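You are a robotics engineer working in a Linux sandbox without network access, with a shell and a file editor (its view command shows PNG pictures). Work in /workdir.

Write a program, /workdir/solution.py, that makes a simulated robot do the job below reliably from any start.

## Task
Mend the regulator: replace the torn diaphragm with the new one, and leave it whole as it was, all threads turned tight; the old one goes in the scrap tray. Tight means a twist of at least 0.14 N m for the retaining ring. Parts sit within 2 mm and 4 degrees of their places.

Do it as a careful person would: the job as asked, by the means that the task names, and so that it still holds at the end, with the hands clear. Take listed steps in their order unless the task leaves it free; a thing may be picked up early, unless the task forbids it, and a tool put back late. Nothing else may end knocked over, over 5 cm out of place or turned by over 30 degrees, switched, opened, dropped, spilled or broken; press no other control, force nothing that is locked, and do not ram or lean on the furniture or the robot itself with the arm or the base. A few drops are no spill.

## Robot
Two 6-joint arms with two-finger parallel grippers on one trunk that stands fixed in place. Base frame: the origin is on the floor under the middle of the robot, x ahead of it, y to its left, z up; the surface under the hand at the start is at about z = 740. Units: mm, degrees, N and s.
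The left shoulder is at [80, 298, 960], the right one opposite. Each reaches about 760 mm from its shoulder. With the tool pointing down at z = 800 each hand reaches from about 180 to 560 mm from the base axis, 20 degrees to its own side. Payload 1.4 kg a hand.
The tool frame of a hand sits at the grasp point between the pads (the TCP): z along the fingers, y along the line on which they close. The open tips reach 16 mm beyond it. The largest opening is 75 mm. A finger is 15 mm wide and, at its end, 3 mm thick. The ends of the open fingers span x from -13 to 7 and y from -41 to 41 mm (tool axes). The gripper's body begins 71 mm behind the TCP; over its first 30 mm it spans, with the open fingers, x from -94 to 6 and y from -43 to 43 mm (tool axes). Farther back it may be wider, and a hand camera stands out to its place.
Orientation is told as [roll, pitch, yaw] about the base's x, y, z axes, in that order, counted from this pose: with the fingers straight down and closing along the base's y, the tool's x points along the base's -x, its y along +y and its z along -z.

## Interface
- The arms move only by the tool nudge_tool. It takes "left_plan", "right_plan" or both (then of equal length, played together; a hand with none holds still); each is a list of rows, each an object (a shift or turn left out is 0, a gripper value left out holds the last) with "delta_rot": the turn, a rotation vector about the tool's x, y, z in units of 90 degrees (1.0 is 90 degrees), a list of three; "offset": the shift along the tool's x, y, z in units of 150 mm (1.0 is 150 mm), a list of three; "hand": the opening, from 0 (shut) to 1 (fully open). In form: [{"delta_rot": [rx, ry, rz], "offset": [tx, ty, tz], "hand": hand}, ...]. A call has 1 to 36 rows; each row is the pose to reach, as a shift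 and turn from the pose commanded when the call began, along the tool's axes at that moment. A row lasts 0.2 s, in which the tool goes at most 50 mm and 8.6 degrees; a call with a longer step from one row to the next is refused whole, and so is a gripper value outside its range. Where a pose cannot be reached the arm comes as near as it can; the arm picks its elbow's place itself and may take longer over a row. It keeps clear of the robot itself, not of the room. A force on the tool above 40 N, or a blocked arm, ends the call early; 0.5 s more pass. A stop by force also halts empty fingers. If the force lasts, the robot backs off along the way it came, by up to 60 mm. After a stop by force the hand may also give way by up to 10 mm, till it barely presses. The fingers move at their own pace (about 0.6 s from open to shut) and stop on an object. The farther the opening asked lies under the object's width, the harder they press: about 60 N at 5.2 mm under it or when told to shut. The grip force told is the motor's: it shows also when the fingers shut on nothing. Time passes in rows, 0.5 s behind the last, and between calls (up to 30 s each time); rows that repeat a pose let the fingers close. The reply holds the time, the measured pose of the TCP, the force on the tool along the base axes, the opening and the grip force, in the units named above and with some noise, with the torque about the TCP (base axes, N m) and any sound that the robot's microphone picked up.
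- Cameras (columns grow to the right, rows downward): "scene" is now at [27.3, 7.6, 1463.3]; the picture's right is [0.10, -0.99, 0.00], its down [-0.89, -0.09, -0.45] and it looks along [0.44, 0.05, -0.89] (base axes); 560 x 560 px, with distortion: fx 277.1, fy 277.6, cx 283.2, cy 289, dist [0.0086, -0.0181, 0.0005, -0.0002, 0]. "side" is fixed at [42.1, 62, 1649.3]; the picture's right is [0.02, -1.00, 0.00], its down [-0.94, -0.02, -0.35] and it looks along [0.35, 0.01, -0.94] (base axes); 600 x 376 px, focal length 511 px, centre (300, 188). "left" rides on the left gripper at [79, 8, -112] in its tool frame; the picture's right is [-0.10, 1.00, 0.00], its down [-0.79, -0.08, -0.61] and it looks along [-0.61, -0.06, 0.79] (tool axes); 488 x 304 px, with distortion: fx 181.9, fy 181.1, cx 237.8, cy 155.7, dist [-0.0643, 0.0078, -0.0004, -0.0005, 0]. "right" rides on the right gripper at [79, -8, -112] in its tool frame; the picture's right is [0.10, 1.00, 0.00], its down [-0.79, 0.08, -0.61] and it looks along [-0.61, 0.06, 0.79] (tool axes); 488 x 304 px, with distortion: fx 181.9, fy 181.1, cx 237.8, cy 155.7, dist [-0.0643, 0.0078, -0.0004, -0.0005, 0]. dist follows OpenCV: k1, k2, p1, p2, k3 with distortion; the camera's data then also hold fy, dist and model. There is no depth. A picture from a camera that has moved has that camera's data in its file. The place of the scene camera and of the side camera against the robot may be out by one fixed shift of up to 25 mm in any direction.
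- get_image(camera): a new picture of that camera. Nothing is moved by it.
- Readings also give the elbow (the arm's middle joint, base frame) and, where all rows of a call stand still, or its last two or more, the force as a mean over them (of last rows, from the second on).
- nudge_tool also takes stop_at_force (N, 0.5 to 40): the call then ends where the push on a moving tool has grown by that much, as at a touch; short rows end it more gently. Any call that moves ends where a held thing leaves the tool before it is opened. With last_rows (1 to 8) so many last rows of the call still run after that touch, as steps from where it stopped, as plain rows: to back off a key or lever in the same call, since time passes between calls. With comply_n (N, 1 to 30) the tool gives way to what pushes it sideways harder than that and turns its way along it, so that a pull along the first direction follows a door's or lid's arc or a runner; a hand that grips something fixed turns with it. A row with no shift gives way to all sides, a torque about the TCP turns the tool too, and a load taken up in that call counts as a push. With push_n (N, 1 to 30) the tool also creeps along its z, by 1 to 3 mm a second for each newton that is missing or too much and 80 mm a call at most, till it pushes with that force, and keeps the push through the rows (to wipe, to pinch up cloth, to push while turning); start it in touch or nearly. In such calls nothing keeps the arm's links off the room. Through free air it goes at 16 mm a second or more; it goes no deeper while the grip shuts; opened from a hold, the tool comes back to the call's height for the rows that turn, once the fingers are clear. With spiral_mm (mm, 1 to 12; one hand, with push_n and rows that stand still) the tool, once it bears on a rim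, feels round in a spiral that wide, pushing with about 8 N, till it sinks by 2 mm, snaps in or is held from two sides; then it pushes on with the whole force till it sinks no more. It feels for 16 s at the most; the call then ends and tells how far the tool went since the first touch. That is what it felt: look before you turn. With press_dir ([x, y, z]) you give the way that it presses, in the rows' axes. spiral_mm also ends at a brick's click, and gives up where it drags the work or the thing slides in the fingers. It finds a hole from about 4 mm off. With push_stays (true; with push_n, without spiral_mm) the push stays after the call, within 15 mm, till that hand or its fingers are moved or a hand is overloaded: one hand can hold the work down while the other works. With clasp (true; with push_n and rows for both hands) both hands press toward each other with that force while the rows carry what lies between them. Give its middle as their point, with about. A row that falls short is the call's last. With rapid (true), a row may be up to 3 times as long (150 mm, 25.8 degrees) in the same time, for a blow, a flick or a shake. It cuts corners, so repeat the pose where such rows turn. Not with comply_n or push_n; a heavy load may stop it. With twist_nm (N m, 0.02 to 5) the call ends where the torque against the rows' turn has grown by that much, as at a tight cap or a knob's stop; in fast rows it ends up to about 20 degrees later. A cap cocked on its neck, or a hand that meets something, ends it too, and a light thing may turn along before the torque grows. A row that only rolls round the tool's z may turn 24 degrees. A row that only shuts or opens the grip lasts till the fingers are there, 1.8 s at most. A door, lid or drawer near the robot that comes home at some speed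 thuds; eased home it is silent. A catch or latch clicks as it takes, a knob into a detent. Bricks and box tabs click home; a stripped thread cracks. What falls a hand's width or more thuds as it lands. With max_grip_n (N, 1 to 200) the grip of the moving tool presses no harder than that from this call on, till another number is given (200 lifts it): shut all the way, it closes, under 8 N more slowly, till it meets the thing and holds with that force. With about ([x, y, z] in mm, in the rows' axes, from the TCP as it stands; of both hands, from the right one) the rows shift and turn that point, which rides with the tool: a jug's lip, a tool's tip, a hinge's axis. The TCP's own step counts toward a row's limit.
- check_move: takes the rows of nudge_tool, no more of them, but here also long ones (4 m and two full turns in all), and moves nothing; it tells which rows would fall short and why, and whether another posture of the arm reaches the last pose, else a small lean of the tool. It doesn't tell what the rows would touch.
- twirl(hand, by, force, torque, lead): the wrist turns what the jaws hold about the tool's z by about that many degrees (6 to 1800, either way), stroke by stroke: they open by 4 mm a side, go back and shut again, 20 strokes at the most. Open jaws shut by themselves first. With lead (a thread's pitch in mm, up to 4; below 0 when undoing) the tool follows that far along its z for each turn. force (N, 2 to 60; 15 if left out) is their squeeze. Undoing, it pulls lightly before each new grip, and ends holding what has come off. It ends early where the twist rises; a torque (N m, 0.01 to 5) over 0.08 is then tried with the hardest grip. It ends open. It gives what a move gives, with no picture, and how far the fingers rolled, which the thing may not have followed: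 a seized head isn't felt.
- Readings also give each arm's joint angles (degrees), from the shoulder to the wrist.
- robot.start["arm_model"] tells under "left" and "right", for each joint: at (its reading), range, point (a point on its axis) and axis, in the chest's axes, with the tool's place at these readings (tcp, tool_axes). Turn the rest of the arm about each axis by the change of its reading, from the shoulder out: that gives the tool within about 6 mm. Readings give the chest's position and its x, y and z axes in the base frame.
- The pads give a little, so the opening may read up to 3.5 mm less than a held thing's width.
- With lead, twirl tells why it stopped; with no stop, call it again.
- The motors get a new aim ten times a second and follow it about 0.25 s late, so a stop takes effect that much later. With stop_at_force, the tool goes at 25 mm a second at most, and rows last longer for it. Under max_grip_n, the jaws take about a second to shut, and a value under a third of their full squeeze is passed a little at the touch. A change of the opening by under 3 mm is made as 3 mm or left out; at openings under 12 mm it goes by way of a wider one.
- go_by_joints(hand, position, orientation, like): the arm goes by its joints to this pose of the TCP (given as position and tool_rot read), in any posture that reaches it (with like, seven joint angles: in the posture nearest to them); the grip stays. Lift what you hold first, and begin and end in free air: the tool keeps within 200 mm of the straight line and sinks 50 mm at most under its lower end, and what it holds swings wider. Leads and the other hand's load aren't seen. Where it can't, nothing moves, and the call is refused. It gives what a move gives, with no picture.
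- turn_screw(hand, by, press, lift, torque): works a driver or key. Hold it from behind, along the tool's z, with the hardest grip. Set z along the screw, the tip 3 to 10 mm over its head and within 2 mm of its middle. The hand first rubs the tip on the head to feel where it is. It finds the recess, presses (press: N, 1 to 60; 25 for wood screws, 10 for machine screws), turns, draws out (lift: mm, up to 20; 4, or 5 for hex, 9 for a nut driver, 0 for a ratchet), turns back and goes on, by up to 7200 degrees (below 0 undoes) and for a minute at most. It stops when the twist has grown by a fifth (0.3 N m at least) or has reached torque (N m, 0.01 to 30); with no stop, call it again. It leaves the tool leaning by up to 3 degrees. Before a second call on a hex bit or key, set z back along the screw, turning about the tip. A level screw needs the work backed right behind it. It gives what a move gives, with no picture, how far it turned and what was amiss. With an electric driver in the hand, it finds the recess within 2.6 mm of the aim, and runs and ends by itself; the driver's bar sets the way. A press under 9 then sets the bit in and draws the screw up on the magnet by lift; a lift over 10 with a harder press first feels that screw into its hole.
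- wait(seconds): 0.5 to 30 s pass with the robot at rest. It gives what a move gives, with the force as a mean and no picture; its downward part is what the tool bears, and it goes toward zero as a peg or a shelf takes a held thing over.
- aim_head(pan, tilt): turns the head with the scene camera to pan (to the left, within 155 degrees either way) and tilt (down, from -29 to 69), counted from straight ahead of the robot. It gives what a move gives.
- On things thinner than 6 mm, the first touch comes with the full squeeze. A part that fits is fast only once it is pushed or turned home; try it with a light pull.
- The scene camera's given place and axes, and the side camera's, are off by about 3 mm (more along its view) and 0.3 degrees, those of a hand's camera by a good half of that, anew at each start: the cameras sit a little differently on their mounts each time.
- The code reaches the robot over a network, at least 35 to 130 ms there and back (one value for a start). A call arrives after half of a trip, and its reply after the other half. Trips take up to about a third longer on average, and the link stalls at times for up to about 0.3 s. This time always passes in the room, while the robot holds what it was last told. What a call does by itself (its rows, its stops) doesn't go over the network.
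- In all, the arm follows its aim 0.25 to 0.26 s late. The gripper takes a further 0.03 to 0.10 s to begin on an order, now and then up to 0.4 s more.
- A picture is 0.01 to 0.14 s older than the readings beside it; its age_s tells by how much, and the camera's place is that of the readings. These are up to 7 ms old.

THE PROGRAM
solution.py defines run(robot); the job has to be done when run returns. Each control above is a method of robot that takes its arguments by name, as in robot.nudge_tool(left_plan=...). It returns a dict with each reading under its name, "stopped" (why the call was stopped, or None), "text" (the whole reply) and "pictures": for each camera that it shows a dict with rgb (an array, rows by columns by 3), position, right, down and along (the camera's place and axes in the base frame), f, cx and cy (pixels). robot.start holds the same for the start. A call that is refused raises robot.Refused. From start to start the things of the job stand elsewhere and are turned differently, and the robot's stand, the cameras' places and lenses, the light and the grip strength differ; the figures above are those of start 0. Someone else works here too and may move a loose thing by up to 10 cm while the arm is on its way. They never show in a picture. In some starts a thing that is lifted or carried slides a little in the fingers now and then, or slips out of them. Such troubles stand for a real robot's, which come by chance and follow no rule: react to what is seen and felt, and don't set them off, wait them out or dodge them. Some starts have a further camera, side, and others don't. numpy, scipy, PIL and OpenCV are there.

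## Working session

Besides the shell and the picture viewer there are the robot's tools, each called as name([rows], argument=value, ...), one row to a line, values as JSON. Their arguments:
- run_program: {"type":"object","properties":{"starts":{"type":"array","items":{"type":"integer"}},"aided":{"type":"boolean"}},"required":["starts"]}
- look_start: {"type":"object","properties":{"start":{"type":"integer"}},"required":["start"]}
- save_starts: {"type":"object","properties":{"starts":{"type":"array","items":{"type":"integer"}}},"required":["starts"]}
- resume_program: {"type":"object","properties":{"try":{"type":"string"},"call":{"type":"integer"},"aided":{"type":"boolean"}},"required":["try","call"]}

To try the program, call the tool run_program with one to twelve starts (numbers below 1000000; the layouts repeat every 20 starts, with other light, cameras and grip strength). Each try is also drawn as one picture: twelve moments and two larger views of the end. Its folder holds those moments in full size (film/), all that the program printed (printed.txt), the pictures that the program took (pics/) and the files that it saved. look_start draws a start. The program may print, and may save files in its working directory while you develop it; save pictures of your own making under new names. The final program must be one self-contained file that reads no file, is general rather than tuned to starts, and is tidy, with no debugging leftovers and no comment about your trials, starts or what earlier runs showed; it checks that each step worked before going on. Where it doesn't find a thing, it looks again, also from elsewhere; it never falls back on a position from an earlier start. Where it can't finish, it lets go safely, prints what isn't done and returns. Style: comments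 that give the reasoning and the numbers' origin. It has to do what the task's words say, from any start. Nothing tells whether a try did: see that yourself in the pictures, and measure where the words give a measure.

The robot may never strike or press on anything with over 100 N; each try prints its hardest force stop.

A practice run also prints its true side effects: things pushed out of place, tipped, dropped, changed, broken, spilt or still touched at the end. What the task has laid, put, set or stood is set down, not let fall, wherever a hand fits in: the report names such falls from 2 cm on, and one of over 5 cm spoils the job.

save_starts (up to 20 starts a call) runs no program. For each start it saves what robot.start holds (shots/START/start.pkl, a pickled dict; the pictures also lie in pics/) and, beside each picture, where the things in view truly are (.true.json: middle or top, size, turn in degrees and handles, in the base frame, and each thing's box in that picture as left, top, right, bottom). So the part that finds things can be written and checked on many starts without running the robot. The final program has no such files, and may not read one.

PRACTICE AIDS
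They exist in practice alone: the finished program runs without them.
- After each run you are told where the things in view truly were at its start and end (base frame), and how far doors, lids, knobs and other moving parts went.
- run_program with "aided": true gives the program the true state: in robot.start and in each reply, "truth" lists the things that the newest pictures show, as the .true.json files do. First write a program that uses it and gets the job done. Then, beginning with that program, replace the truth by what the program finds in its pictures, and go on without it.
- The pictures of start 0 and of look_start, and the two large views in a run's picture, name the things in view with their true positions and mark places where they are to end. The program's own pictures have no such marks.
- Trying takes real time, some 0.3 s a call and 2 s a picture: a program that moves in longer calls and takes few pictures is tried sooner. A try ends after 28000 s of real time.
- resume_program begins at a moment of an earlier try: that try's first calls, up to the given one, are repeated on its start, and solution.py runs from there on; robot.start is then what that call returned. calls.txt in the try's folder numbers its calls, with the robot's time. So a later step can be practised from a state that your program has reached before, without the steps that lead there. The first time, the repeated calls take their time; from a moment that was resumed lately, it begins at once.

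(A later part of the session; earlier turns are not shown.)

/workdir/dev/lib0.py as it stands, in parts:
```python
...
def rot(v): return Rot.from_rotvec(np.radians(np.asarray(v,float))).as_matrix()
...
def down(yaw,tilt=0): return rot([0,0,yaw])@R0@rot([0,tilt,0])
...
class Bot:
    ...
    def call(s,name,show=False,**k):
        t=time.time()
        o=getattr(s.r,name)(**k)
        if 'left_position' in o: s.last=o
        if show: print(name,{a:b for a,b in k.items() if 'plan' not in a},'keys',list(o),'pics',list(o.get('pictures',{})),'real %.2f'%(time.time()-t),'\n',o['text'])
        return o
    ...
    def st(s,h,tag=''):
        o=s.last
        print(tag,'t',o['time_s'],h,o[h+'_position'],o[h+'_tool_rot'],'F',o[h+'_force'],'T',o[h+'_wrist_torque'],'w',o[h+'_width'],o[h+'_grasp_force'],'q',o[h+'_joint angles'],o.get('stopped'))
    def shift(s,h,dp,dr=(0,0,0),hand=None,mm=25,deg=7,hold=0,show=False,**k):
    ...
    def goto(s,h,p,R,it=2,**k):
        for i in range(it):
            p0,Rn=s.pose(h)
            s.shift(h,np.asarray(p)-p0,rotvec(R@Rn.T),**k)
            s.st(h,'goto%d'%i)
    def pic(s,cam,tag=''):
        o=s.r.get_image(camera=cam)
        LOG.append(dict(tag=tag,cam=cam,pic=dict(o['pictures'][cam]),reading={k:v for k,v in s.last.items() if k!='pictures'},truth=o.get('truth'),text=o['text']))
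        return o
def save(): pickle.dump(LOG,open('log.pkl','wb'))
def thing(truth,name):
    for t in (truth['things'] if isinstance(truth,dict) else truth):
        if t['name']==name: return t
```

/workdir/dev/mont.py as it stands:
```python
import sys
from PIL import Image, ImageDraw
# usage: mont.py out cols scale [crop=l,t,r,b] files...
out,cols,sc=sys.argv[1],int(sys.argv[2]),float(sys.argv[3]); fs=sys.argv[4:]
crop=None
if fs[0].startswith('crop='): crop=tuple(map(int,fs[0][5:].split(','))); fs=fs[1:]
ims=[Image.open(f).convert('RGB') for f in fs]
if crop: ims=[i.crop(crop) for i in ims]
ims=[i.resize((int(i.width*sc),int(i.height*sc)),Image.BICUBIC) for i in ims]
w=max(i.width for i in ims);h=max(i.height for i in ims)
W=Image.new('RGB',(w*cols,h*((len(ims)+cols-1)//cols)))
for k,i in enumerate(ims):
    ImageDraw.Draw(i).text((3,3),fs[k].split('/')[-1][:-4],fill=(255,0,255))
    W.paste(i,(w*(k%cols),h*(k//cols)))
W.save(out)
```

View /workdir/tmp/a.png

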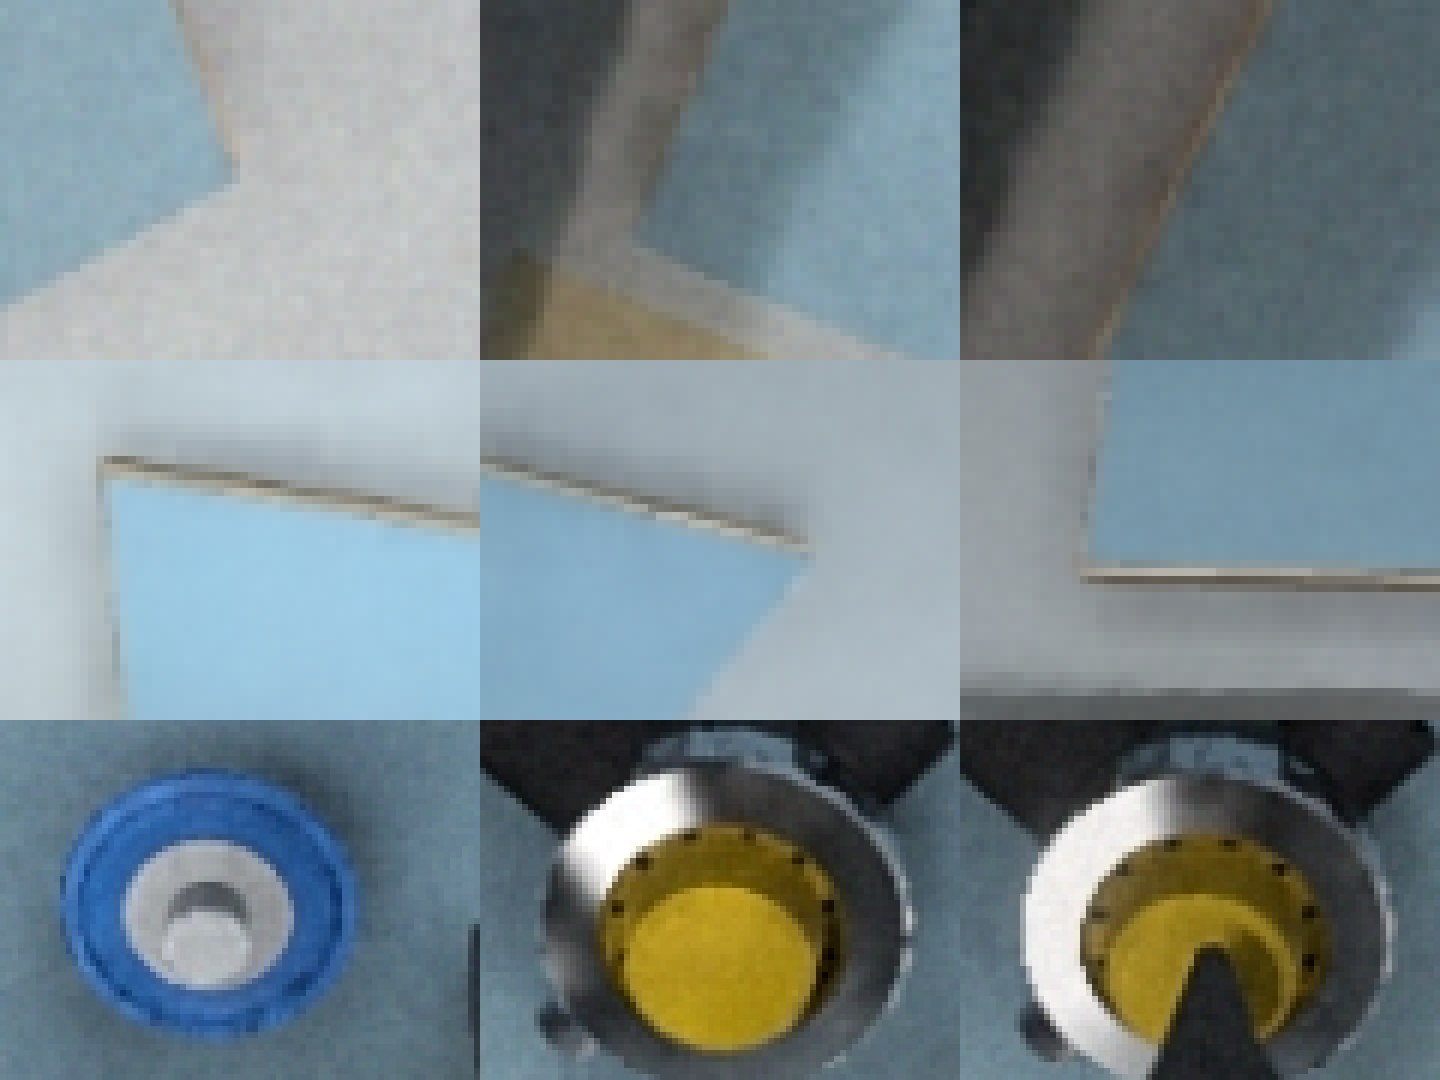

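```bash
cd /workdir; cat > dev/e2.py <<'EOF'
def tr(o,names=('retaining ring','purge cover','regulator case','torn diaphragm','new diaphragm')):
    for t in o.get('truth') or []:
        if t['name'] in names: print('    ',t['name'],t['centre'],t['size'],t['yaw'],t['tilt'],t['foot_top_z'])
def run(robot):
    b=Bot(robot)
    c=np.array(thing(b.truth,'retaining ring')['centre'])
    b.shift('right',[0,-150,0])
    b.goto('left',c+[0,0,45],down(-40))
    b.goto('left',c+[0,0,11],down(-40))
    b.pic('left')
    for i in range(6):
        o=b.call('twirl',show=i==0,hand='left',by=-150,force=40,lead=-2)
        print(o['text'].split('head pan')[-1],'|',o['text'].split('time_s')[0]); b.st('left')
        tr(b.pic('left'))
        if o['left_width']<61: break
    b.pic('side')
    save()
EOF
cat dev/lib0.py dev/e2.py > solution.py
```

```text
(no output)
```

run_program(starts=[17], aided=true)

```text
start 17: the program ran to its end; ended at 79 s after 11 calls; force stops 0; side effects: ss ring is still touched; picture: runs/003_start17/film.png
truly, at the start (base frame, mm): new diaphragm middle [275.0, 205.0, 771.0], turned 90.0 degrees; purge cover middle [330.0, 70.0, 792.0], turned -90.0 degrees; retaining ring middle [330.0, 70.0, 785.0], turned -90.0 degrees; scrap top [360.0, -125.0, 755.0], turned -90.0 degrees; regulator case middle [313.0, 68.0, 769.0], turned -90.0 degrees; regulator job board middle [305.0, 70.0, 752.0], turned -90.0 degrees; scrap tray middle [360.0, -125.0, 765.0], turned -90.0 degrees; regulator leaflet middle [617.0, 37.0, 873.0], turned -93.0 degrees; blue hose middle [452.0, -355.0, 744.0]
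truly, at the end (base frame, mm): new diaphragm middle [275.0, 205.0, 771.0], turned 90.0 degrees; purge cover middle [312.0, 62.0, 792.0], turned 104.0 degrees; retaining ring middle [311.0, 62.0, 785.0], turned 107.0 degrees; scrap top [360.0, -125.0, 755.0], turned -90.0 degrees; regulator case middle [327.0, 69.0, 769.0], turned 107.0 degrees; regulator job board middle [305.0, 70.0, 752.0], turned -90.0 degrees; scrap tray middle [360.0, -125.0, 765.0], turned -90.0 degrees; regulator leaflet middle [617.0, 37.0, 873.0], turned -93.0 degrees; blue hose middle [452.0, -355.0, 744.0]; red hose middle [452.0, -473.0, 744.0]; blue hose plug middle [558.0, -323.0, 747.0], turned -90.0 degrees; blue hose plug middle [558.0, -387.0, 747.0], turned -90.0 degrees; red hose plug middle [558.0, -441.0, 747.0], turned -90.0 degrees
7.0, 45.0, 90.0, 0.4] None
twirl {'hand': 'left', 'by': -150, 'force': 40, 'lead': -2} keys ['stopped', 'text', 'time_s', 'left_position', 'left_tool_rot', 'left_force', 'left_mean force', 'left_wrist_torque', 'left_width', 'left_grasp_force', 'left_joint angles', 'left_elbow', 'right_position', 'right_tool_rot', 'right_force', 'right_mean force', 'right_wrist_torque', 'right_width', 'right_grasp_force', 'right_joint angles', 'right_elbow', 'chest position', 'chest axes', 'head pan, tilt', 'fingers rolled', 'strokes', 'truth', 'pictures'] pics [] real 37.61 
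 time_s: 32.9
left_position: [332.4, 58.7, 792.6]
left_tool_rot: [0.1, 0.4, -12.1]
left_force: [-0.5, -0.3, 0.4]
left_mean force: [-0.51, 0.14, 0.2]
left_wrist_torque: [0.01, -0.01, -0.01]
left_width: 75.1
left_grasp_force: 0.1
left_joint angles: [38.4, 39.7, 0.0, 95.2, 45.5, 89.9, 26.3]
left_elbow: [207.9, 183.0, 1163.0]
right_position: [261.4, -233.7, 994.6]
right_tool_rot: [0.2, -0.2, 0.0]
right_force: [-0.3, -0.7, 0.9]
right_mean force: [0.04, -0.07, -0.1]
right_wrist_torque: [0.04, 0.01, -0.02]
right_width: 75.1
right_grasp_force: 0.0
right_joint angles: [15.0, -4.1, 0.0, 105.2, 78.7, 89.8, 15.0]
right_elbow: [61.0, -300.0, 1223.1]
chest position: [-0.0, 0.1, 959.9]
chest axes: [[1.0, 0.0, 0.0], [0.0, 1.0, 0.0], [0.0, 0.0, 1.0]]
head pan, tilt: [0.0, 62.4]
fingers rolled: -150.0
strokes: 3
, tilt: [0.0, 62.4]
fingers rolled: -150.0
strokes: 3 | 
 t 32.9 left [332.4, 58.7, 792.6] [0.1, 0.4, -12.1] F [-0.5, -0.3, 0.4] T [0.01, -0.01, -0.01] w 75.1 0.1 q [38.4, 39.7, 0.0, 95.2, 45.5, 89.9, 26.3] None
     new diaphragm [275.0, 205.0, 771.0] [46.0, 46.0, 13.0] 90.0 0 [765.0, 778.0]
     purge cover [326.0, 65.0, 792.0] [46.0, 46.0, 21.0] 43.0 0 [782.0, 803.0]
     retaining ring [326.0, 65.0, 785.0] [59.0, 59.0, 14.0] 43.0 0 [778.0, 792.0]
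     regulator case [339.0, 54.0, 769.0] [91.0, 92.0, 36.0] 42.0 0 [751.0, 787.0]
, tilt: [0.0, 62.4]
fingers rolled: -60.0
strokes: 1
stopped: the grip shut on nothing | 
 t 79.0 left [347.3, 52.1, 791.7] [-0.5, -1.3, -2.8] F [0.4, -0.3, -0.2] T [0.01, 0.0, -0.02] w 0.0 45.5 q [37.1, 40.6, 0.0, 93.5, 44.5, 90.3, 34.4] the grip shut on nothing
     new diaphragm [275.0, 205.0, 771.0] [46.0, 46.0, 13.0] 90.0 0 [765.0, 778.0]
     purge cover [312.0, 62.0, 792.0] [46.0, 46.0, 21.0] 104.0 0 [782.0, 803.0]
     retaining ring [311.0, 62.0, 785.0] [59.0, 59.0, 14.0] 107.0 0 [778.0, 792.0]
     regulator case [327.0, 69.0, 769.0] [91.0, 92.0, 36.0] 107.0 0 [751.0, 787.0]
```

```bash
cd /workdir; cat >> dev/lib0.py <<'EOF'
def tr(o,names=('retaining ring','purge cover','regulator case','torn diaphragm')):
    print('     ',' | '.join('%s %s y%s t%s'%(t['name'].split()[-1],[int(x) for x in t['centre']],t['yaw'],t['tilt']) for t in o.get('truth') or [] if t['name'] in names))
def extra(o):
    a,b=o['text'].split('time_s',1)
    return (a+b.split('head pan, tilt')[-1].split(']',1)[-1]).replace('\n',' ; ')
EOF
cat > dev/e3.py <<'EOF'
def run(robot):
    b=Bot(robot)
    c=np.array(thing(b.truth,'retaining ring')['centre'])
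    b.shift('right',[0,-150,0])
    b.goto('left',c+[0,0,45],down(-70))
    b.goto('left',c+[0,0,11],down(-70))
    b.shift('left',[0,0,0],hand=0,hold=3); b.st('left','grip')
    tr(b.pic('left'))
    o=b.shift('left',[0,0,0],hold=8,push_n=25,push_stays=True); b.st('left','push'); print(extra(o))
    tr(b.pic('left'))
    for i in range(6):
        o=b.shift('left',[0,0,0],[0,0,15],deg=4,push_n=25,push_stays=True); b.st('left','undo'); print(extra(o))
        tr(b.pic('left'))
    for i in range(10):
        o=b.shift('left',[0,0,0],[0,0,-15],deg=4,push_n=25,push_stays=True); b.st('left','do'); print(extra(o))
        tr(b.pic('left'))
    b.pic('side')
    save()
EOF
cat dev/lib0.py dev/e3.py > solution.py
```

```text
(no output)
```

run_program(starts=[17], aided=true)

```text
start 17: the program ran to its end; ended at 35 s after 42 calls; force stops 0; side effects: ss case is still touched; ss ring is still touched; picture: runs/004_start17/film.png
truly, at the start (base frame, mm): new diaphragm middle [275.0, 205.0, 771.0], turned 90.0 degrees; purge cover middle [330.0, 70.0, 792.0], turned -90.0 degrees; retaining ring middle [330.0, 70.0, 785.0], turned -90.0 degrees; scrap top [360.0, -125.0, 755.0], turned -90.0 degrees; regulator case middle [313.0, 68.0, 769.0], turned -90.0 degrees; regulator job board middle [305.0, 70.0, 752.0], turned -90.0 degrees; scrap tray middle [360.0, -125.0, 765.0], turned -90.0 degrees; regulator leaflet middle [617.0, 37.0, 873.0], turned -93.0 degrees; blue hose middle [452.0, -355.0, 744.0]
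truly, at the end (base frame, mm): new diaphragm middle [275.0, 205.0, 771.0], turned 90.0 degrees; purge cover middle [330.0, 68.0, 792.0], turned -140.0 degrees; retaining ring middle [330.0, 67.0, 785.0], turned -140.0 degrees; scrap top [360.0, -125.0, 755.0], turned -90.0 degrees; regulator case middle [317.0, 79.0, 769.0], turned -140.0 degrees; regulator job board middle [305.0, 70.0, 752.0], turned -90.0 degrees; scrap tray middle [360.0, -125.0, 765.0], turned -90.0 degrees; regulator leaflet middle [617.0, 37.0, 873.0], turned -93.0 degrees; blue hose middle [452.0, -355.0, 744.0]; red hose middle [452.0, -473.0, 744.0]; blue hose plug middle [558.0, -323.0, 747.0], turned -90.0 degrees; blue hose plug middle [558.0, -387.0, 747.0], turned -90.0 degrees
37.9, 0.0, 99.3, 39.0, 89.8, 42.7] None

      cover [354, 62, 792] y-17.0 t1 | ring [354, 62, 785] y-10.0 t1 | case [351, 45, 769] y-17.0 t1
do t 23.1 left [342.1, 55.8, 787.4] [-2.7, -1.8, -7.9] F [1.2, 0.1, 25.9] T [0.54, -0.06, 0.01] w 57.8 57.9 q [37.0, 39.1, 0.0, 97.4, 40.7, 88.5, 29.0] None

      cover [348, 61, 792] y-31.0 t1 | ring [348, 61, 785] y-24.0 t1 | case [341, 45, 769] y-31.0 t1
do t 24.6 left [337.1, 57.6, 787.3] [-2.3, -0.6, -22.8] F [-0.7, -0.1, 24.0] T [0.41, -0.17, 0.2] w 58.1 58.2 q [38.4, 40.4, 0.0, 95.3, 43.1, 87.9, 15.7] None

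      cover [343, 62, 792] y-46.0 t0 | ring [343, 62, 785] y-38.0 t1 | case [332, 48, 769] y-46.0 t0
do t 26.1 left [333.6, 60.0, 787.5] [-1.8, 0.1, -37.4] F [-0.5, -1.6, 24.7] T [0.22, -0.06, 0.18] w 57.8 58.4 q [40.1, 40.9, 0.0, 94.4, 44.7, 88.2, 2.7] None

      cover [338, 63, 792] y-59.0 t0 | ring [338, 63, 785] y-52.0 t0 | case [325, 52, 769] y-59.0 t0
do t 27.5 left [332.5, 61.1, 787.5] [-2.0, 0.5, -51.9] F [-0.3, 1.8, 26.0] T [0.08, -0.11, 0.16] w 57.8 57.1 q [41.6, 41.2, 0.0, 93.9, 45.7, 88.2, -10.3] None

      cover [337, 64, 792] y-66.0 t0 | ring [337, 64, 784] y-66.0 t0 | case [322, 55, 769] y-66.0 t0
do t 29.0 left [332.7, 65.2, 787.5] [-0.9, 1.4, -67.8] F [-5.2, -0.3, 24.1] T [-0.01, -0.53, 0.12] w 57.5 55.8 q [43.5, 40.7, 0.0, 95.0, 45.9, 89.8, -24.3] None

      cover [335, 66, 792] y-81.0 t0 | ring [335, 66, 785] y-81.0 t0 | case [319, 61, 769] y-81.0 t0
do t 30.5 left [333.8, 69.7, 787.6] [-0.2, 2.6, -82.0] F [-5.0, 1.1, 27.0] T [-0.07, -0.41, 0.19] w 57.5 54.5 q [45.0, 39.8, 0.0, 96.9, 45.4, 91.4, -37.0] None

      cover [335, 71, 792] y-94.0 t0 | ring [335, 71, 785] y-94.0 t0 | case [318, 70, 769] y-94.0 t0
do t 31.9 left [336.2, 71.7, 787.4] [0.2, 2.8, -96.4] F [-1.9, -1.0, 26.4] T [0.05, 0.16, 0.3] w 57.5 54.0 q [46.1, 38.1, 0.0, 100.1, 43.5, 92.3, -50.3] None

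      cover [336, 74, 792] y-108.0 t0 | ring [337, 74, 784] y-108.0 t0 | case [320, 76, 769] y-108.0 t0
do t 33.4 left [336.1, 68.8, 787.8] [0.2, 2.9, -112.5] F [-3.2, -2.4, 27.6] T [0.1, 0.62, 0.18] w 57.5 53.6 q [47.5, 36.0, 0.0, 103.6, 41.4, 92.7, -64.9] None

      cover [335, 70, 792] y-124.0 t0 | ring [335, 70, 785] y-125.0 t0 | case [319, 77, 769] y-125.0 t0
do t 34.9 left [332.8, 67.0, 788.2] [0.2, 2.8, -127.9] F [-5.4, -3.4, 28.9] T [0.46, 0.62, 0.26] w 57.5 54.2 q [48.7, 33.4, 0.0, 108.1, 38.9, 92.8, -79.2] None

      cover [330, 68, 792] y-140.0 t1 | ring [330, 67, 785] y-140.0 t1 | case [317, 79, 769] y-140.0 t1
```

```bash
cd /workdir; cat $(ls -d runs/* | tail -1)/printed.txt | cut -c1-260
```

```text
goto0 t 4.6 left [329.5, 71.3, 829.8] [-0.3, 0.5, -69.9] F [-1.7, 1.3, -0.3] T [0.02, 0.02, 0.06] w 75.1 0.1 q [43.5, 33.9, 0.0, 95.5, 51.1, 90.0, -26.4] None
goto1 t 5.4 left [331.5, 69.2, 828.7] [0.1, -0.3, -70.1] F [1.7, -1.2, 0.1] T [0.03, 0.04, 0.03] w 75.1 0.0 q [43.5, 33.8, 0.0, 95.8, 50.1, 89.9, -26.6] None
goto0 t 6.3 left [328.8, 67.7, 800.8] [0.2, -0.5, -70.1] F [-1.3, 1.1, 0.8] T [0.05, 0.05, -0.04] w 75.1 0.1 q [44.0, 36.4, 0.0, 98.7, 44.4, 90.0, -26.1] None
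goto1 t 7.1 left [328.5, 70.6, 796.2] [0.0, 0.1, -70.0] F [-0.8, -0.8, 0.3] T [0.01, -0.03, 0.05] w 75.1 0.1 q [43.7, 37.1, 0.0, 98.9, 44.1, 90.0, -26.3] None
grip t 8.7 left [328.5, 70.5, 796.2] [-0.1, 0.1, -70.0] F [-1.1, -0.2, 0.4] T [-0.04, -0.06, 0.01] w 58.1 58.5 q [43.7, 37.1, 0.0, 98.8, 44.2, 90.0, -26.3] None
      cover [330, 70, 792] y-90.0 t0 | ring [330, 70, 785] y-90.0 t0 | case [313, 68, 769] y-90.0 t0
push t 11.2 left [328.8, 70.0, 793.4] [0.0, 0.1, -70.0] F [-3.0, 1.8, 22.4] T [-0.15, -0.11, -0.01] w 58.1 58.5 q [43.7, 37.5, 0.0, 98.9, 43.8, 90.1, -26.2] None

      cover [330, 70, 792] y-90.0 t0 | ring [330, 70, 785] y-90.0 t0 | case [313, 68, 769] y-90.0 t0
undo t 12.7 left [328.9, 67.7, 792.4] [0.7, 0.2, -57.0] F [-1.6, -0.2, 24.4] T [-0.01, -0.1, -0.31] w 58.1 58.4 q [42.9, 38.5, 0.0, 97.4, 44.2, 90.7, -14.1] None

      cover [331, 68, 792] y-83.0 t0 | ring [331, 68, 785] y-77.0 t0 | case [315, 64, 769] y-83.0 t0
undo t 14.2 left [331.5, 64.0, 791.6] [0.3, -0.6, -42.0] F [-2.3, -1.7, 25.7] T [0.2, -0.33, -0.3] w 58.1 58.3 q [41.2, 39.2, 0.0, 96.3, 44.0, 90.3, -0.8] None

      cover [335, 65, 792] y-69.0 t0 | ring [335, 65, 785] y-62.0 t0 | case [320, 57, 769] y-69.0 t0
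undo t 15.7 left [335.7, 60.6, 790.7] [-0.2, -1.6, -26.4] F [-0.8, 0.6, 23.7] T [0.43, -0.28, -0.22] w 58.1 58.3 q [39.5, 39.1, 0.0, 96.3, 43.0, 90.1, 13.1] None

      cover [340, 63, 792] y-54.0 t0 | ring [341, 63, 785] y-46.0 t1 | case [328, 51, 769] y-54.0 t0
undo t 17.2 left [340.9, 58.8, 790.5] [-0.9, -2.4, -11.5] F [1.2, 0.1, 24.8] T [0.55, -0.13, -0.05] w 58.1 58.7 q [37.7, 38.6, 0.0, 97.3, 41.5, 90.2, 26.2] None

      cover [346, 63, 792] y-39.0 t1 | ring [346, 63, 785] y-32.0 t1 | case [337, 48, 769] y-39.0 t1
undo t 18.7 left [345.1, 57.8, 789.3] [-1.7, -3.1, 3.2] F [1.3, 0.4, 24.9] T [0.57, -0.09, -0.14] w 58.1 59.0 q [36.4, 37.7, 0.0, 99.2, 39.7, 90.7, 39.5] None

      cover [351, 62, 792] y-24.0 t1 | ring [351, 62, 785] y-17.0 t1 | case [347, 46, 769] y-24.0 t1
undo t 20.1 left [349.4, 57.1, 787.7] [-2.0, -3.9, 18.0] F [1.3, 0.7, 25.4] T [0.55, -0.02, -0.29] w 58.1 58.4 q [35.5, 36.7, 0.0, 101.1, 38.3, 91.9, 53.4] None

      cover [357, 63, 792] y-10.0 t0 | ring [357, 63, 785] y-2.0 t0 | case [356, 46, 769] y-10.0 t0
do t 21.6 left [347.4, 55.4, 787.3] [-2.7, -2.6, 7.0] F [-0.5, 0.6, 23.5] T [0.59, 0.01, 0.05] w 57.8 58.3 q [35.8, 37.9, 0.0, 99.3, 39.0, 89.8, 42.7] None

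      cover [354, 62, 792] y-17.0 t1 | ring [354, 62, 785] y-10.0 t1 | case [351, 45, 769] y-17.0 t1
do t 23.1 left [342.1, 55.8, 787.4] [-2.7, -1.8, -7.9] F [1.2, 0.1, 25.9] T [0.54, -0.06, 0.01] w 57.8 57.9 q [37.0, 39.1, 0.0, 97.4, 40.7, 88.5, 29.0] None

      cover [348, 61, 792] y-31.0 t1 | ring [348, 61, 785] y-24.0 t1 | case [341, 45, 769] y-31.0 t1
do t 24.6 left [337.1, 57.6, 787.3] [-2.3, -0.6, -22.8] F [-0.7, -0.1, 24.0] T [0.41, -0.17, 0.2] w 58.1 58.2 q [38.4, 40.4, 0.0, 95.3, 43.1, 87.9, 15.7] None

      cover [343, 62, 792] y-46.0 t0 | ring [343, 62, 785] y-38.0 t1 | case [332, 48, 769] y-46.0 t0
do t 26.1 left [333.6, 60.0, 787.5] [-1.8, 0.1, -37.4] F [-0.5, -1.6, 24.7] T [0.22, -0.06, 0.18] w 57.8 58.4 q [40.1, 40.9, 0.0, 94.4, 44.7, 88.2, 2.7] None

      cover [338, 63, 792] y-59.0 t0 | ring [338, 63, 785] y-52.0 t0 | case [325, 52, 769] y-59.0 t0
do t 27.5 left [332.5, 61.1, 787.5] [-2.0, 0.5, -51.9] F [-0.3, 1.8, 26.0] T [0.08, -0.11, 0.16] w 57.8 57.1 q [41.6, 41.2, 0.0, 93.9, 45.7, 88.2, -10.3] None

      cover [337, 64, 792] y-66.0 t0 | ring [337, 64, 784] y-66.0 t0 | case [322, 55, 769] y-66.0 t0
do t 29.0 left [332.7, 65.2, 787.5] [-0.9, 1.4, -67.8] F [-5.2, -0.3, 24.1] T [-0.01, -0.53, 0.12] w 57.5 55.8 q [43.5, 40.7, 0.0, 95.0, 45.9, 89.8, -24.3] None

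      cover [335, 66, 792] y-81.0 t0 | ring [335, 66, 785] y-81.0 t0 | case [319, 61, 769] y-81.0 t0
do t 30.5 left [333.8, 69.7, 787.6] [-0.2, 2.6, -82.0] F [-5.0, 1.1, 27.0] T [-0.07, -0.41, 0.19] w 57.5 54.5 q [45.0, 39.8, 0.0, 96.9, 45.4, 91.4, -37.0] None

      cover [335, 71, 792] y-94.0 t0 | ring [335, 71, 785] y-94.0 t0 | case [318, 70, 769] y-94.0 t0
do t 31.9 left [336.2, 71.7, 787.4] [0.2, 2.8, -96.4] F [-1.9, -1.0, 26.4] T [0.05, 0.16, 0.3] w 57.5 54.0 q [46.1, 38.1, 0.0, 100.1, 43.5, 92.3, -50.3] None

      cover [336, 74, 792] y-108.0 t0 | ring [337, 74, 784] y-108.0 t0 | case [320, 76, 769] y-108.0 t0
do t 33.4 left [336.1, 68.8, 787.8] [0.2, 2.9, -112.5] F [-3.2, -2.4, 27.6] T [0.1, 0.62, 0.18] w 57.5 53.6 q [47.5, 36.0, 0.0, 103.6, 41.4, 92.7, -64.9] None

      cover [335, 70, 792] y-124.0 t0 | ring [335, 70, 785] y-125.0 t0 | case [319, 77, 769] y-125.0 t0
do t 34.9 left [332.8, 67.0, 788.2] [0.2, 2.8, -127.9] F [-5.4, -3.4, 28.9] T [0.46, 0.62, 0.26] w 57.5 54.2 q [48.7, 33.4, 0.0, 108.1, 38.9, 92.8, -79.2] None

      cover [330, 68, 792] y-140.0 t1 | ring [330, 67, 785] y-140.0 t1 | case [317, 79, 769] y-140.0 t1
```

```bash
cd /workdir; cat > dev/e4.py <<'EOF'
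def run(robot):
    b=Bot(robot)
    c=np.array(thing(b.truth,'retaining ring')['centre'])
    b.goto('right',[330,-250,950],down(0),it=1)
    # low views of the case
    for yaw,tilt,d,z in ((-90,45,-10,835),(-60,45,-10,835),(-120,40,-10,835)):
        R=down(yaw,-tilt); u=rot([0,0,yaw])@[1,0,0]
        b.goto('left',np.r_[(c-u*d)[:2],880],R,it=1)
        b.goto('left',np.r_[(c-u*d)[:2],z],R,it=1)
        b.pic('left')
    b.goto('left',[330,150,900],down(-90),it=1)
    for yaw,tilt,d,z in ((90,45,-10,835),(45,45,-10,835)):
        R=down(yaw,-tilt); u=rot([0,0,yaw])@[1,0,0]
        b.goto('left',[330,290,900],down(0),it=1)
        b.goto('right',np.r_[(c-u*d)[:2],880],R,it=1)
        b.goto('right',np.r_[(c-u*d)[:2],z],R,it=1)
        b.pic('right')
    # the left hand from the side
    b.goto('right',[380,-130,900],down(90,-45),it=2)
    for yaw,hand in ((0,1),(0,0),(-90,0),(-90,1),(-45,1)):
        b.goto('left',[380,10,930],down(yaw),it=1,hand=hand,hold=3)
        b.pic('right'); b.pic('scene'); b.pic('side')
    save()
EOF
cat dev/lib0.py dev/e4.py > solution.py
```

```text
(no output)
```

run_program(starts=[17], aided=true)

```text
start 17: the program ran to its end; ended at 44 s after 41 calls; force stops 0; side effects: none; picture: runs/005_start17/film.png
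truly, at the start (base frame, mm): new diaphragm middle [275.0, 205.0, 771.0], turned 90.0 degrees; purge cover middle [330.0, 70.0, 792.0], turned -90.0 degrees; retaining ring middle [330.0, 70.0, 785.0], turned -90.0 degrees; scrap top [360.0, -125.0, 755.0], turned -90.0 degrees; regulator case middle [313.0, 68.0, 769.0], turned -90.0 degrees; regulator job board middle [305.0, 70.0, 752.0], turned -90.0 degrees; scrap tray middle [360.0, -125.0, 765.0], turned -90.0 degrees; regulator leaflet middle [617.0, 37.0, 873.0], turned -93.0 degrees; blue hose middle [452.0, -355.0, 744.0]
truly, at the end (base frame, mm): new diaphragm middle [275.0, 205.0, 771.0], turned 90.0 degrees; purge cover middle [330.0, 70.0, 792.0], turned -90.0 degrees; retaining ring middle [330.0, 70.0, 785.0], turned -90.0 degrees; scrap top [360.0, -125.0, 755.0], turned -90.0 degrees; scrap tray middle [360.0, -125.0, 765.0], turned -90.0 degrees; regulator case middle [313.0, 68.0, 769.0], turned -90.0 degrees; regulator job board middle [305.0, 70.0, 752.0], turned -90.0 degrees; regulator leaflet middle [617.0, 37.0, 873.0], turned -93.0 degrees; blue hose middle [452.0, -355.0, 744.0]; blue hose plug middle [558.0, -323.0, 747.0], turned -90.0 degrees; blue hose plug middle [558.0, -387.0, 747.0], turned -90.0 degrees; red hose middle [452.0, -473.0, 744.0]; red hose plug middle [558.0, -441.0, 747.0], turned -90.0 degrees; red hose plug middle [558.0, -505.0, 747.0], turned -90.0 degrees
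] T [-0.02, -0.03, -0.01] w 75.1 0.1 q [30.5, 21.4, 0.0, 105.1, 52.8, 50.2, -88.8] None
goto0 t 13.1 left [325.4, 60.0, 835.2] [-0.3, -39.9, -119.7] F [0.7, -0.5, 1.0] T [0.04, 0.04, 0.01] w 75.1 0.1 q [30.4, 25.9, 0.0, 109.6, 44.4, 50.1, -89.4] None
goto0 t 15.4 left [330.3, 152.1, 898.1] [0.0, -0.2, -90.7] F [-0.6, 1.0, -1.6] T [-0.04, -0.05, -0.01] w 75.1 0.0 q [35.3, 15.4, 0.0, 105.9, 58.6, 89.9, -55.4] None
goto0 t 18.6 left [330.2, 288.0, 901.0] [0.3, 0.1, -0.1] F [0.1, 0.6, 0.7] T [-0.01, 0.0, -0.02] w 75.1 0.0 q [2.4, 11.9, 0.0, 109.6, 58.5, 90.3, 2.3] None
goto0 t 22.1 right [329.7, 77.8, 877.3] [0.4, -44.7, 89.5] F [0.6, 0.0, 0.7] T [-0.03, 0.02, -0.02] w 75.1 0.1 q [47.2, 24.5, 0.0, 106.2, 13.4, 61.4, -32.9] None
goto0 t 23.1 right [332.7, 81.4, 838.5] [-0.1, -45.0, 90.0] F [0.2, -0.6, -0.6] T [0.02, 0.03, -0.01] w 75.1 0.0 q [47.3, 29.4, 0.0, 108.8, 5.4, 61.5, -33.1] None
goto0 t 24.0 left [330.0, 290.0, 900.5] [-0.1, 0.1, 0.4] F [1.2, -0.5, -0.4] T [0.0, 0.0, 0.02] w 75.1 0.1 q [1.7, 11.9, 0.0, 109.7, 58.5, 89.9, 2.1] None
goto0 t 26.0 right [335.3, 76.4, 873.2] [0.0, -44.8, 45.5] F [1.3, 2.8, -1.1] T [-0.02, 0.03, 0.03] w 75.1 0.0 q [55.7, 21.0, 0.0, 114.2, 0.5, 97.1, 7.3] None
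goto0 t 27.0 right [336.5, 79.5, 842.4] [0.3, -45.7, 45.0] F [0.4, 0.4, 1.5] T [-0.03, 0.05, 0.03] w 75.1 0.1 q [55.8, 25.2, 0.0, 116.9, -7.3, 97.5, 7.6] None
goto0 t 29.6 right [378.7, -132.5, 895.7] [-0.1, -44.2, 89.4] F [-0.1, 1.2, -0.6] T [-0.01, -0.06, -0.01] w 75.1 0.0 q [14.7, 12.8, 0.0, 114.4, 38.4, 47.7, -69.1] None
goto1 t 30.4 right [380.6, -130.2, 900.7] [0.1, -45.2, 90.1] F [-2.3, 0.5, 0.4] T [-0.01, -0.05, -0.01] w 75.1 0.0 q [14.5, 13.2, 0.0, 112.9, 40.0, 46.6, -70.2] None
goto0 t 33.9 left [378.7, 7.2, 932.5] [-1.1, -0.1, 0.2] F [-1.5, 1.0, 0.8] T [-0.03, -0.01, 0.0] w 75.1 0.0 q [38.6, 46.8, 0.0, 49.6, 82.8, 89.2, 38.8] None
goto0 t 35.6 left [380.4, 11.6, 930.0] [0.7, -0.5, 0.0] F [-0.4, -0.7, 0.4] T [-0.04, -0.01, -0.01] w 0.0 43.9 q [38.7, 47.6, 0.0, 48.8, 83.7, 90.8, 38.7] None
goto0 t 39.6 left [381.1, 13.8, 923.7] [-0.6, 1.0, -89.8] F [0.7, -0.3, 0.3] T [0.03, 0.02, -0.01] w 0.0 44.6 q [45.9, 47.4, 0.0, 50.8, 82.9, 90.3, -43.9] None
goto0 t 41.3 left [378.7, 10.0, 930.2] [0.0, -0.1, -90.2] F [-0.9, -1.1, -0.4] T [0.0, 0.0, -0.02] w 75.1 0.0 q [46.3, 46.1, 0.0, 51.4, 82.4, 89.9, -43.9] None
goto0 t 44.1 left [379.4, 7.1, 934.5] [-0.1, -0.8, -45.5] F [-0.7, 1.5, -0.3] T [-0.04, 0.02, 0.0] w 75.1 0.1 q [42.8, 51.7, 0.0, 40.3, 87.3, 89.9, -2.7] None
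```

```bash
cd /workdir; D=$(ls -d runs/* | tail -1); python3 dev/mont.py tmp/a.png 3 1.25 $(ls $D/pics/*_left.png $D/pics/*_right.png | grep -v 000_); cut -c1-200 $D/printed.txt | head -12
```

```text
goto0 t 2.2 right [329.1, -249.3, 952.0] [0.1, -0.2, 0.0] F [-1.7, -0.4, -1.0] T [0.01, -0.01, -0.03] w 75.1 0.1 q [9.1, 9.9, 0.0, 100.1, 69.8, 89.9, 9.1] None
goto0 t 5.9 left [328.9, 57.9, 881.7] [0.3, -45.1, -90.2] F [-1.6, 0.4, -1.0] T [-0.03, 0.02, 0.05] w 75.1 0.1 q [30.1, 8.2, 0.0, 125.2, 19.8, 52.3, -50.7] None
goto0 t 6.9 left [330.5, 58.8, 834.6] [0.0, -44.9, -89.8] F [-0.8, 0.6, 0.6] T [0.04, 0.04, -0.01] w 75.1 0.1 q [29.8, 14.9, 0.0, 129.8, 8.8, 52.3, -50.8] None
goto0 t 8.6 left [334.8, 64.4, 878.2] [-0.5, -44.7, -60.1] F [2.9, 0.0, -0.6] T [-0.01, 0.01, -0.03] w 75.1 0.0 q [34.5, 1.1, 0.0, 136.7, 0.6, 71.8, -18.8] None
goto0 t 9.6 left [335.2, 63.8, 836.9] [0.0, -45.4, -59.9] F [-1.1, -0.7, 2.2] T [0.06, 0.04, 0.02] w 75.1 0.1 q [34.8, 8.0, 0.0, 141.9, -12.5, 72.5, -18.2] None
goto0 t 12.1 left [325.6, 59.1, 878.9] [0.1, -39.8, -119.7] F [-0.8, 0.2, -0.5] T [-0.02, -0.03, -0.01] w 75.1 0.1 q [30.5, 21.4, 0.0, 105.1, 52.8, 50.2, -88.8] None
goto0 t 13.1 left [325.4, 60.0, 835.2] [-0.3, -39.9, -119.7] F [0.7, -0.5, 1.0] T [0.04, 0.04, 0.01] w 75.1 0.1 q [30.4, 25.9, 0.0, 109.6, 44.4, 50.1, -89.4] None
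goto0 t 15.4 left [330.3, 152.1, 898.1] [0.0, -0.2, -90.7] F [-0.6, 1.0, -1.6] T [-0.04, -0.05, -0.01] w 75.1 0.0 q [35.3, 15.4, 0.0, 105.9, 58.6, 89.9, -55.4] None
goto0 t 18.6 left [330.2, 288.0, 901.0] [0.3, 0.1, -0.1] F [0.1, 0.6, 0.7] T [-0.01, 0.0, -0.02] w 75.1 0.0 q [2.4, 11.9, 0.0, 109.6, 58.5, 90.3, 2.3] None
goto0 t 22.1 right [329.7, 77.8, 877.3] [0.4, -44.7, 89.5] F [0.6, 0.0, 0.7] T [-0.03, 0.02, -0.02] w 75.1 0.1 q [47.2, 24.5, 0.0, 106.2, 13.4, 61.4, -32.9] None
goto0 t 23.1 right [332.7, 81.4, 838.5] [-0.1, -45.0, 90.0] F [0.2, -0.6, -0.6] T [0.02, 0.03, -0.01] w 75.1 0.0 q [47.3, 29.4, 0.0, 108.8, 5.4, 61.5, -33.1] None
goto0 t 24.0 left [330.0, 290.0, 900.5] [-0.1, 0.1, 0.4] F [1.2, -0.5, -0.4] T [0.0, 0.0, 0.02] w 75.1 0.1 q [1.7, 11.9, 0.0, 109.7, 58.5, 89.9, 2.1] None
```

View /workdir/tmp/a.png

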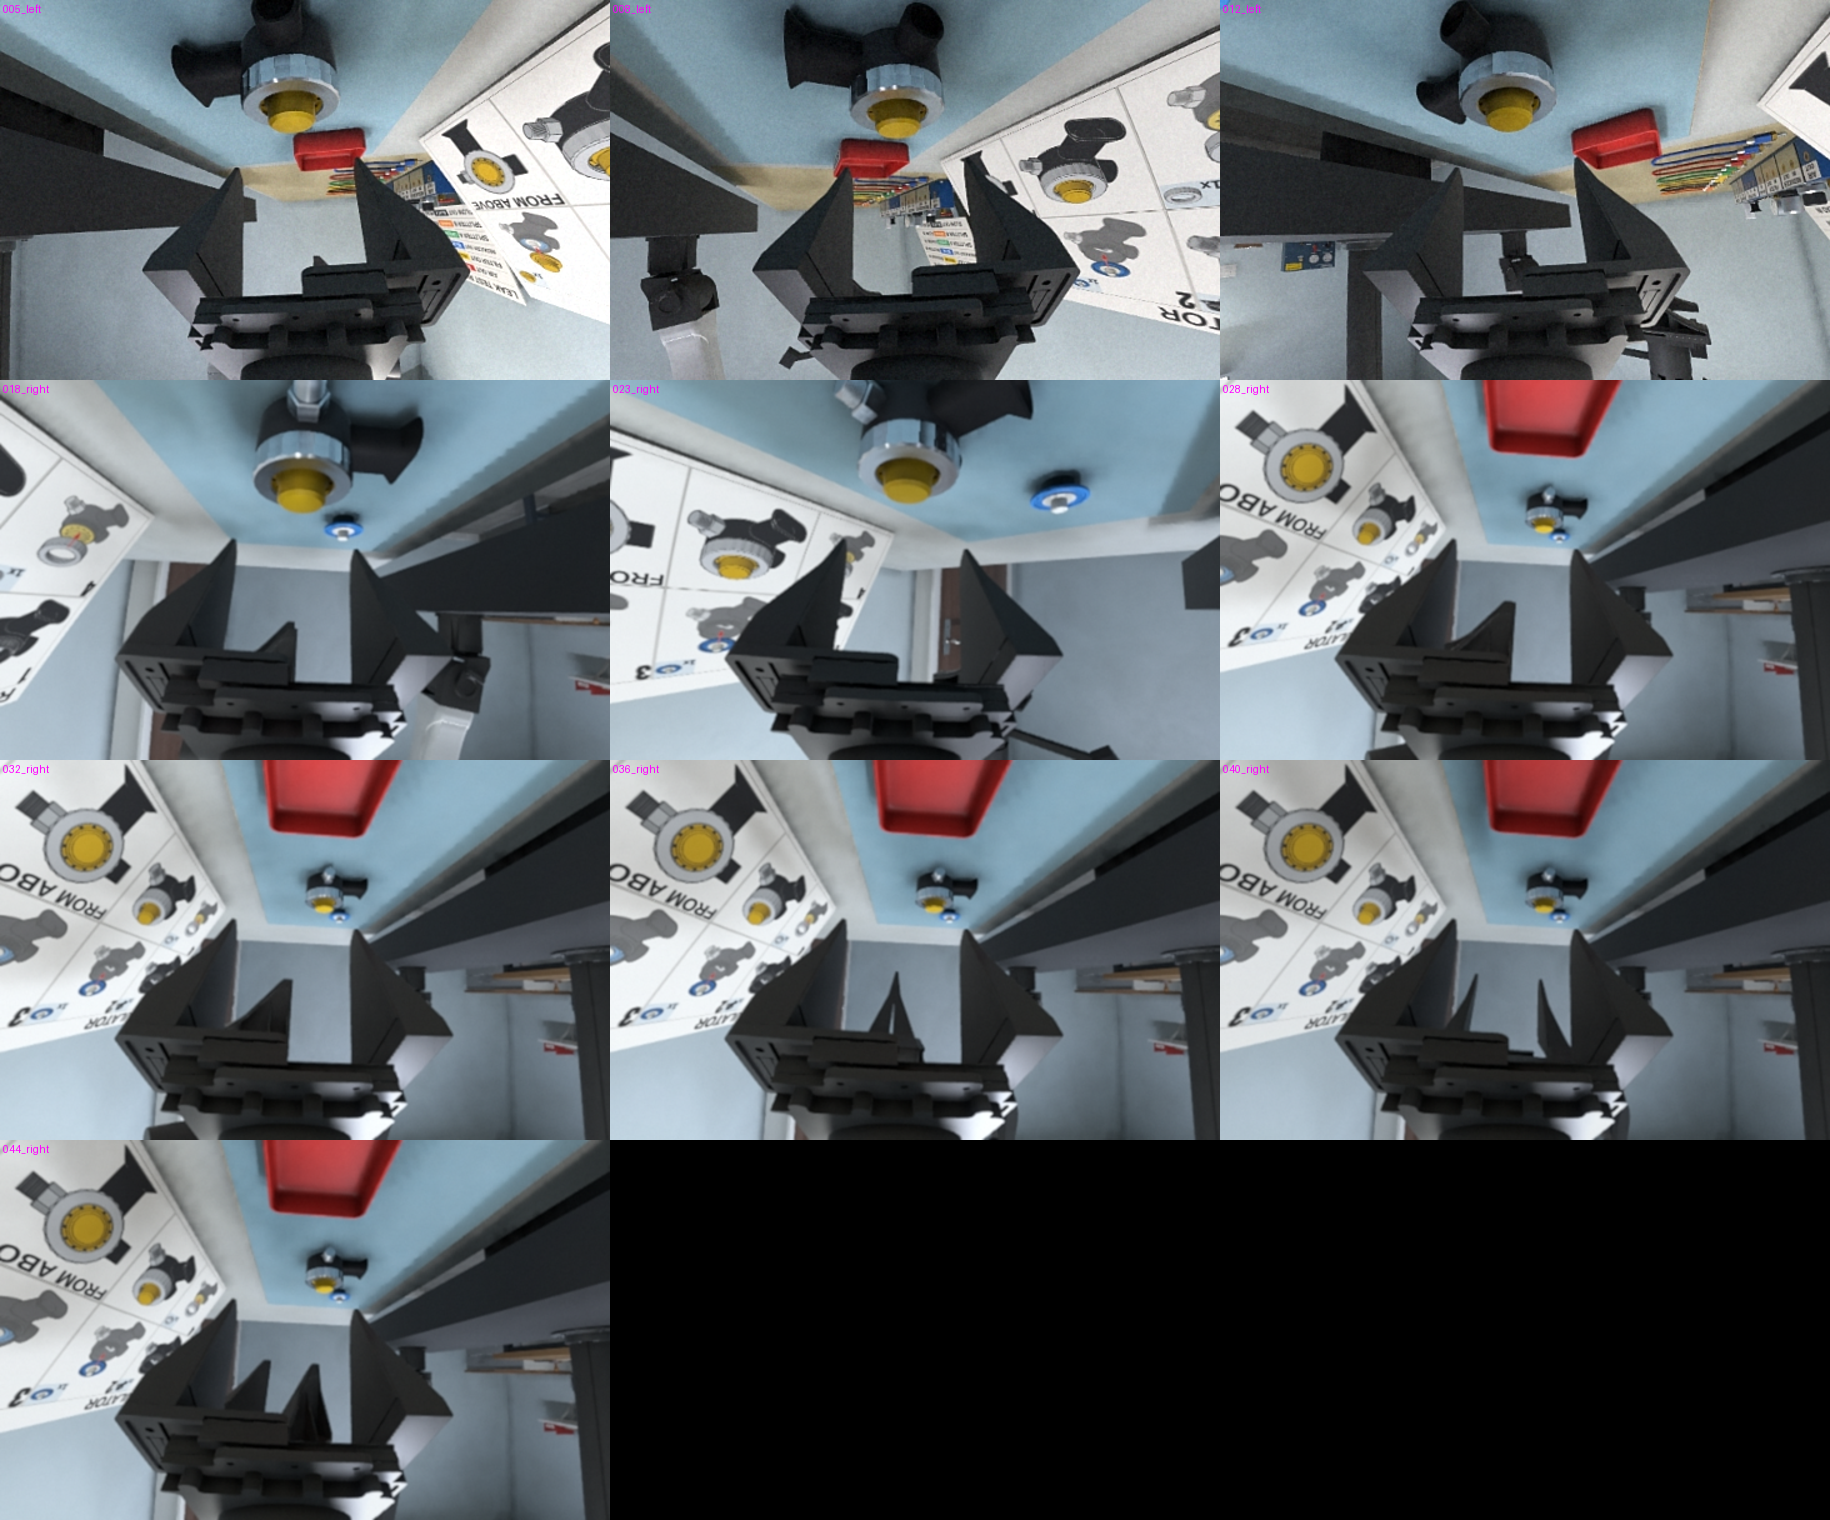

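```bash
cd /workdir; D=$(ls -d runs/* | tail -1); ls $D/pics | grep png | tr '\n' ' '; python3 dev/mont.py tmp/a.png 3 1.0 $D/pics/030_side.png $D/pics/038_side.png $D/pics/042_side.png $D/pics/029_scene.png $D/pics/037_scene.png $D/pics/041_scene.png
```

```text
000_left.png 000_right.png 000_scene.png 000_side.png 005_left.png 008_left.png 012_left.png 018_right.png 023_right.png 028_right.png 029_scene.png 030_side.png 032_right.png 033_scene.png 034_side.png 036_right.png 037_scene.png 038_side.png 040_right.png 041_scene.png 042_side.png 044_right.png 045_scene.png 046_side.png 
```

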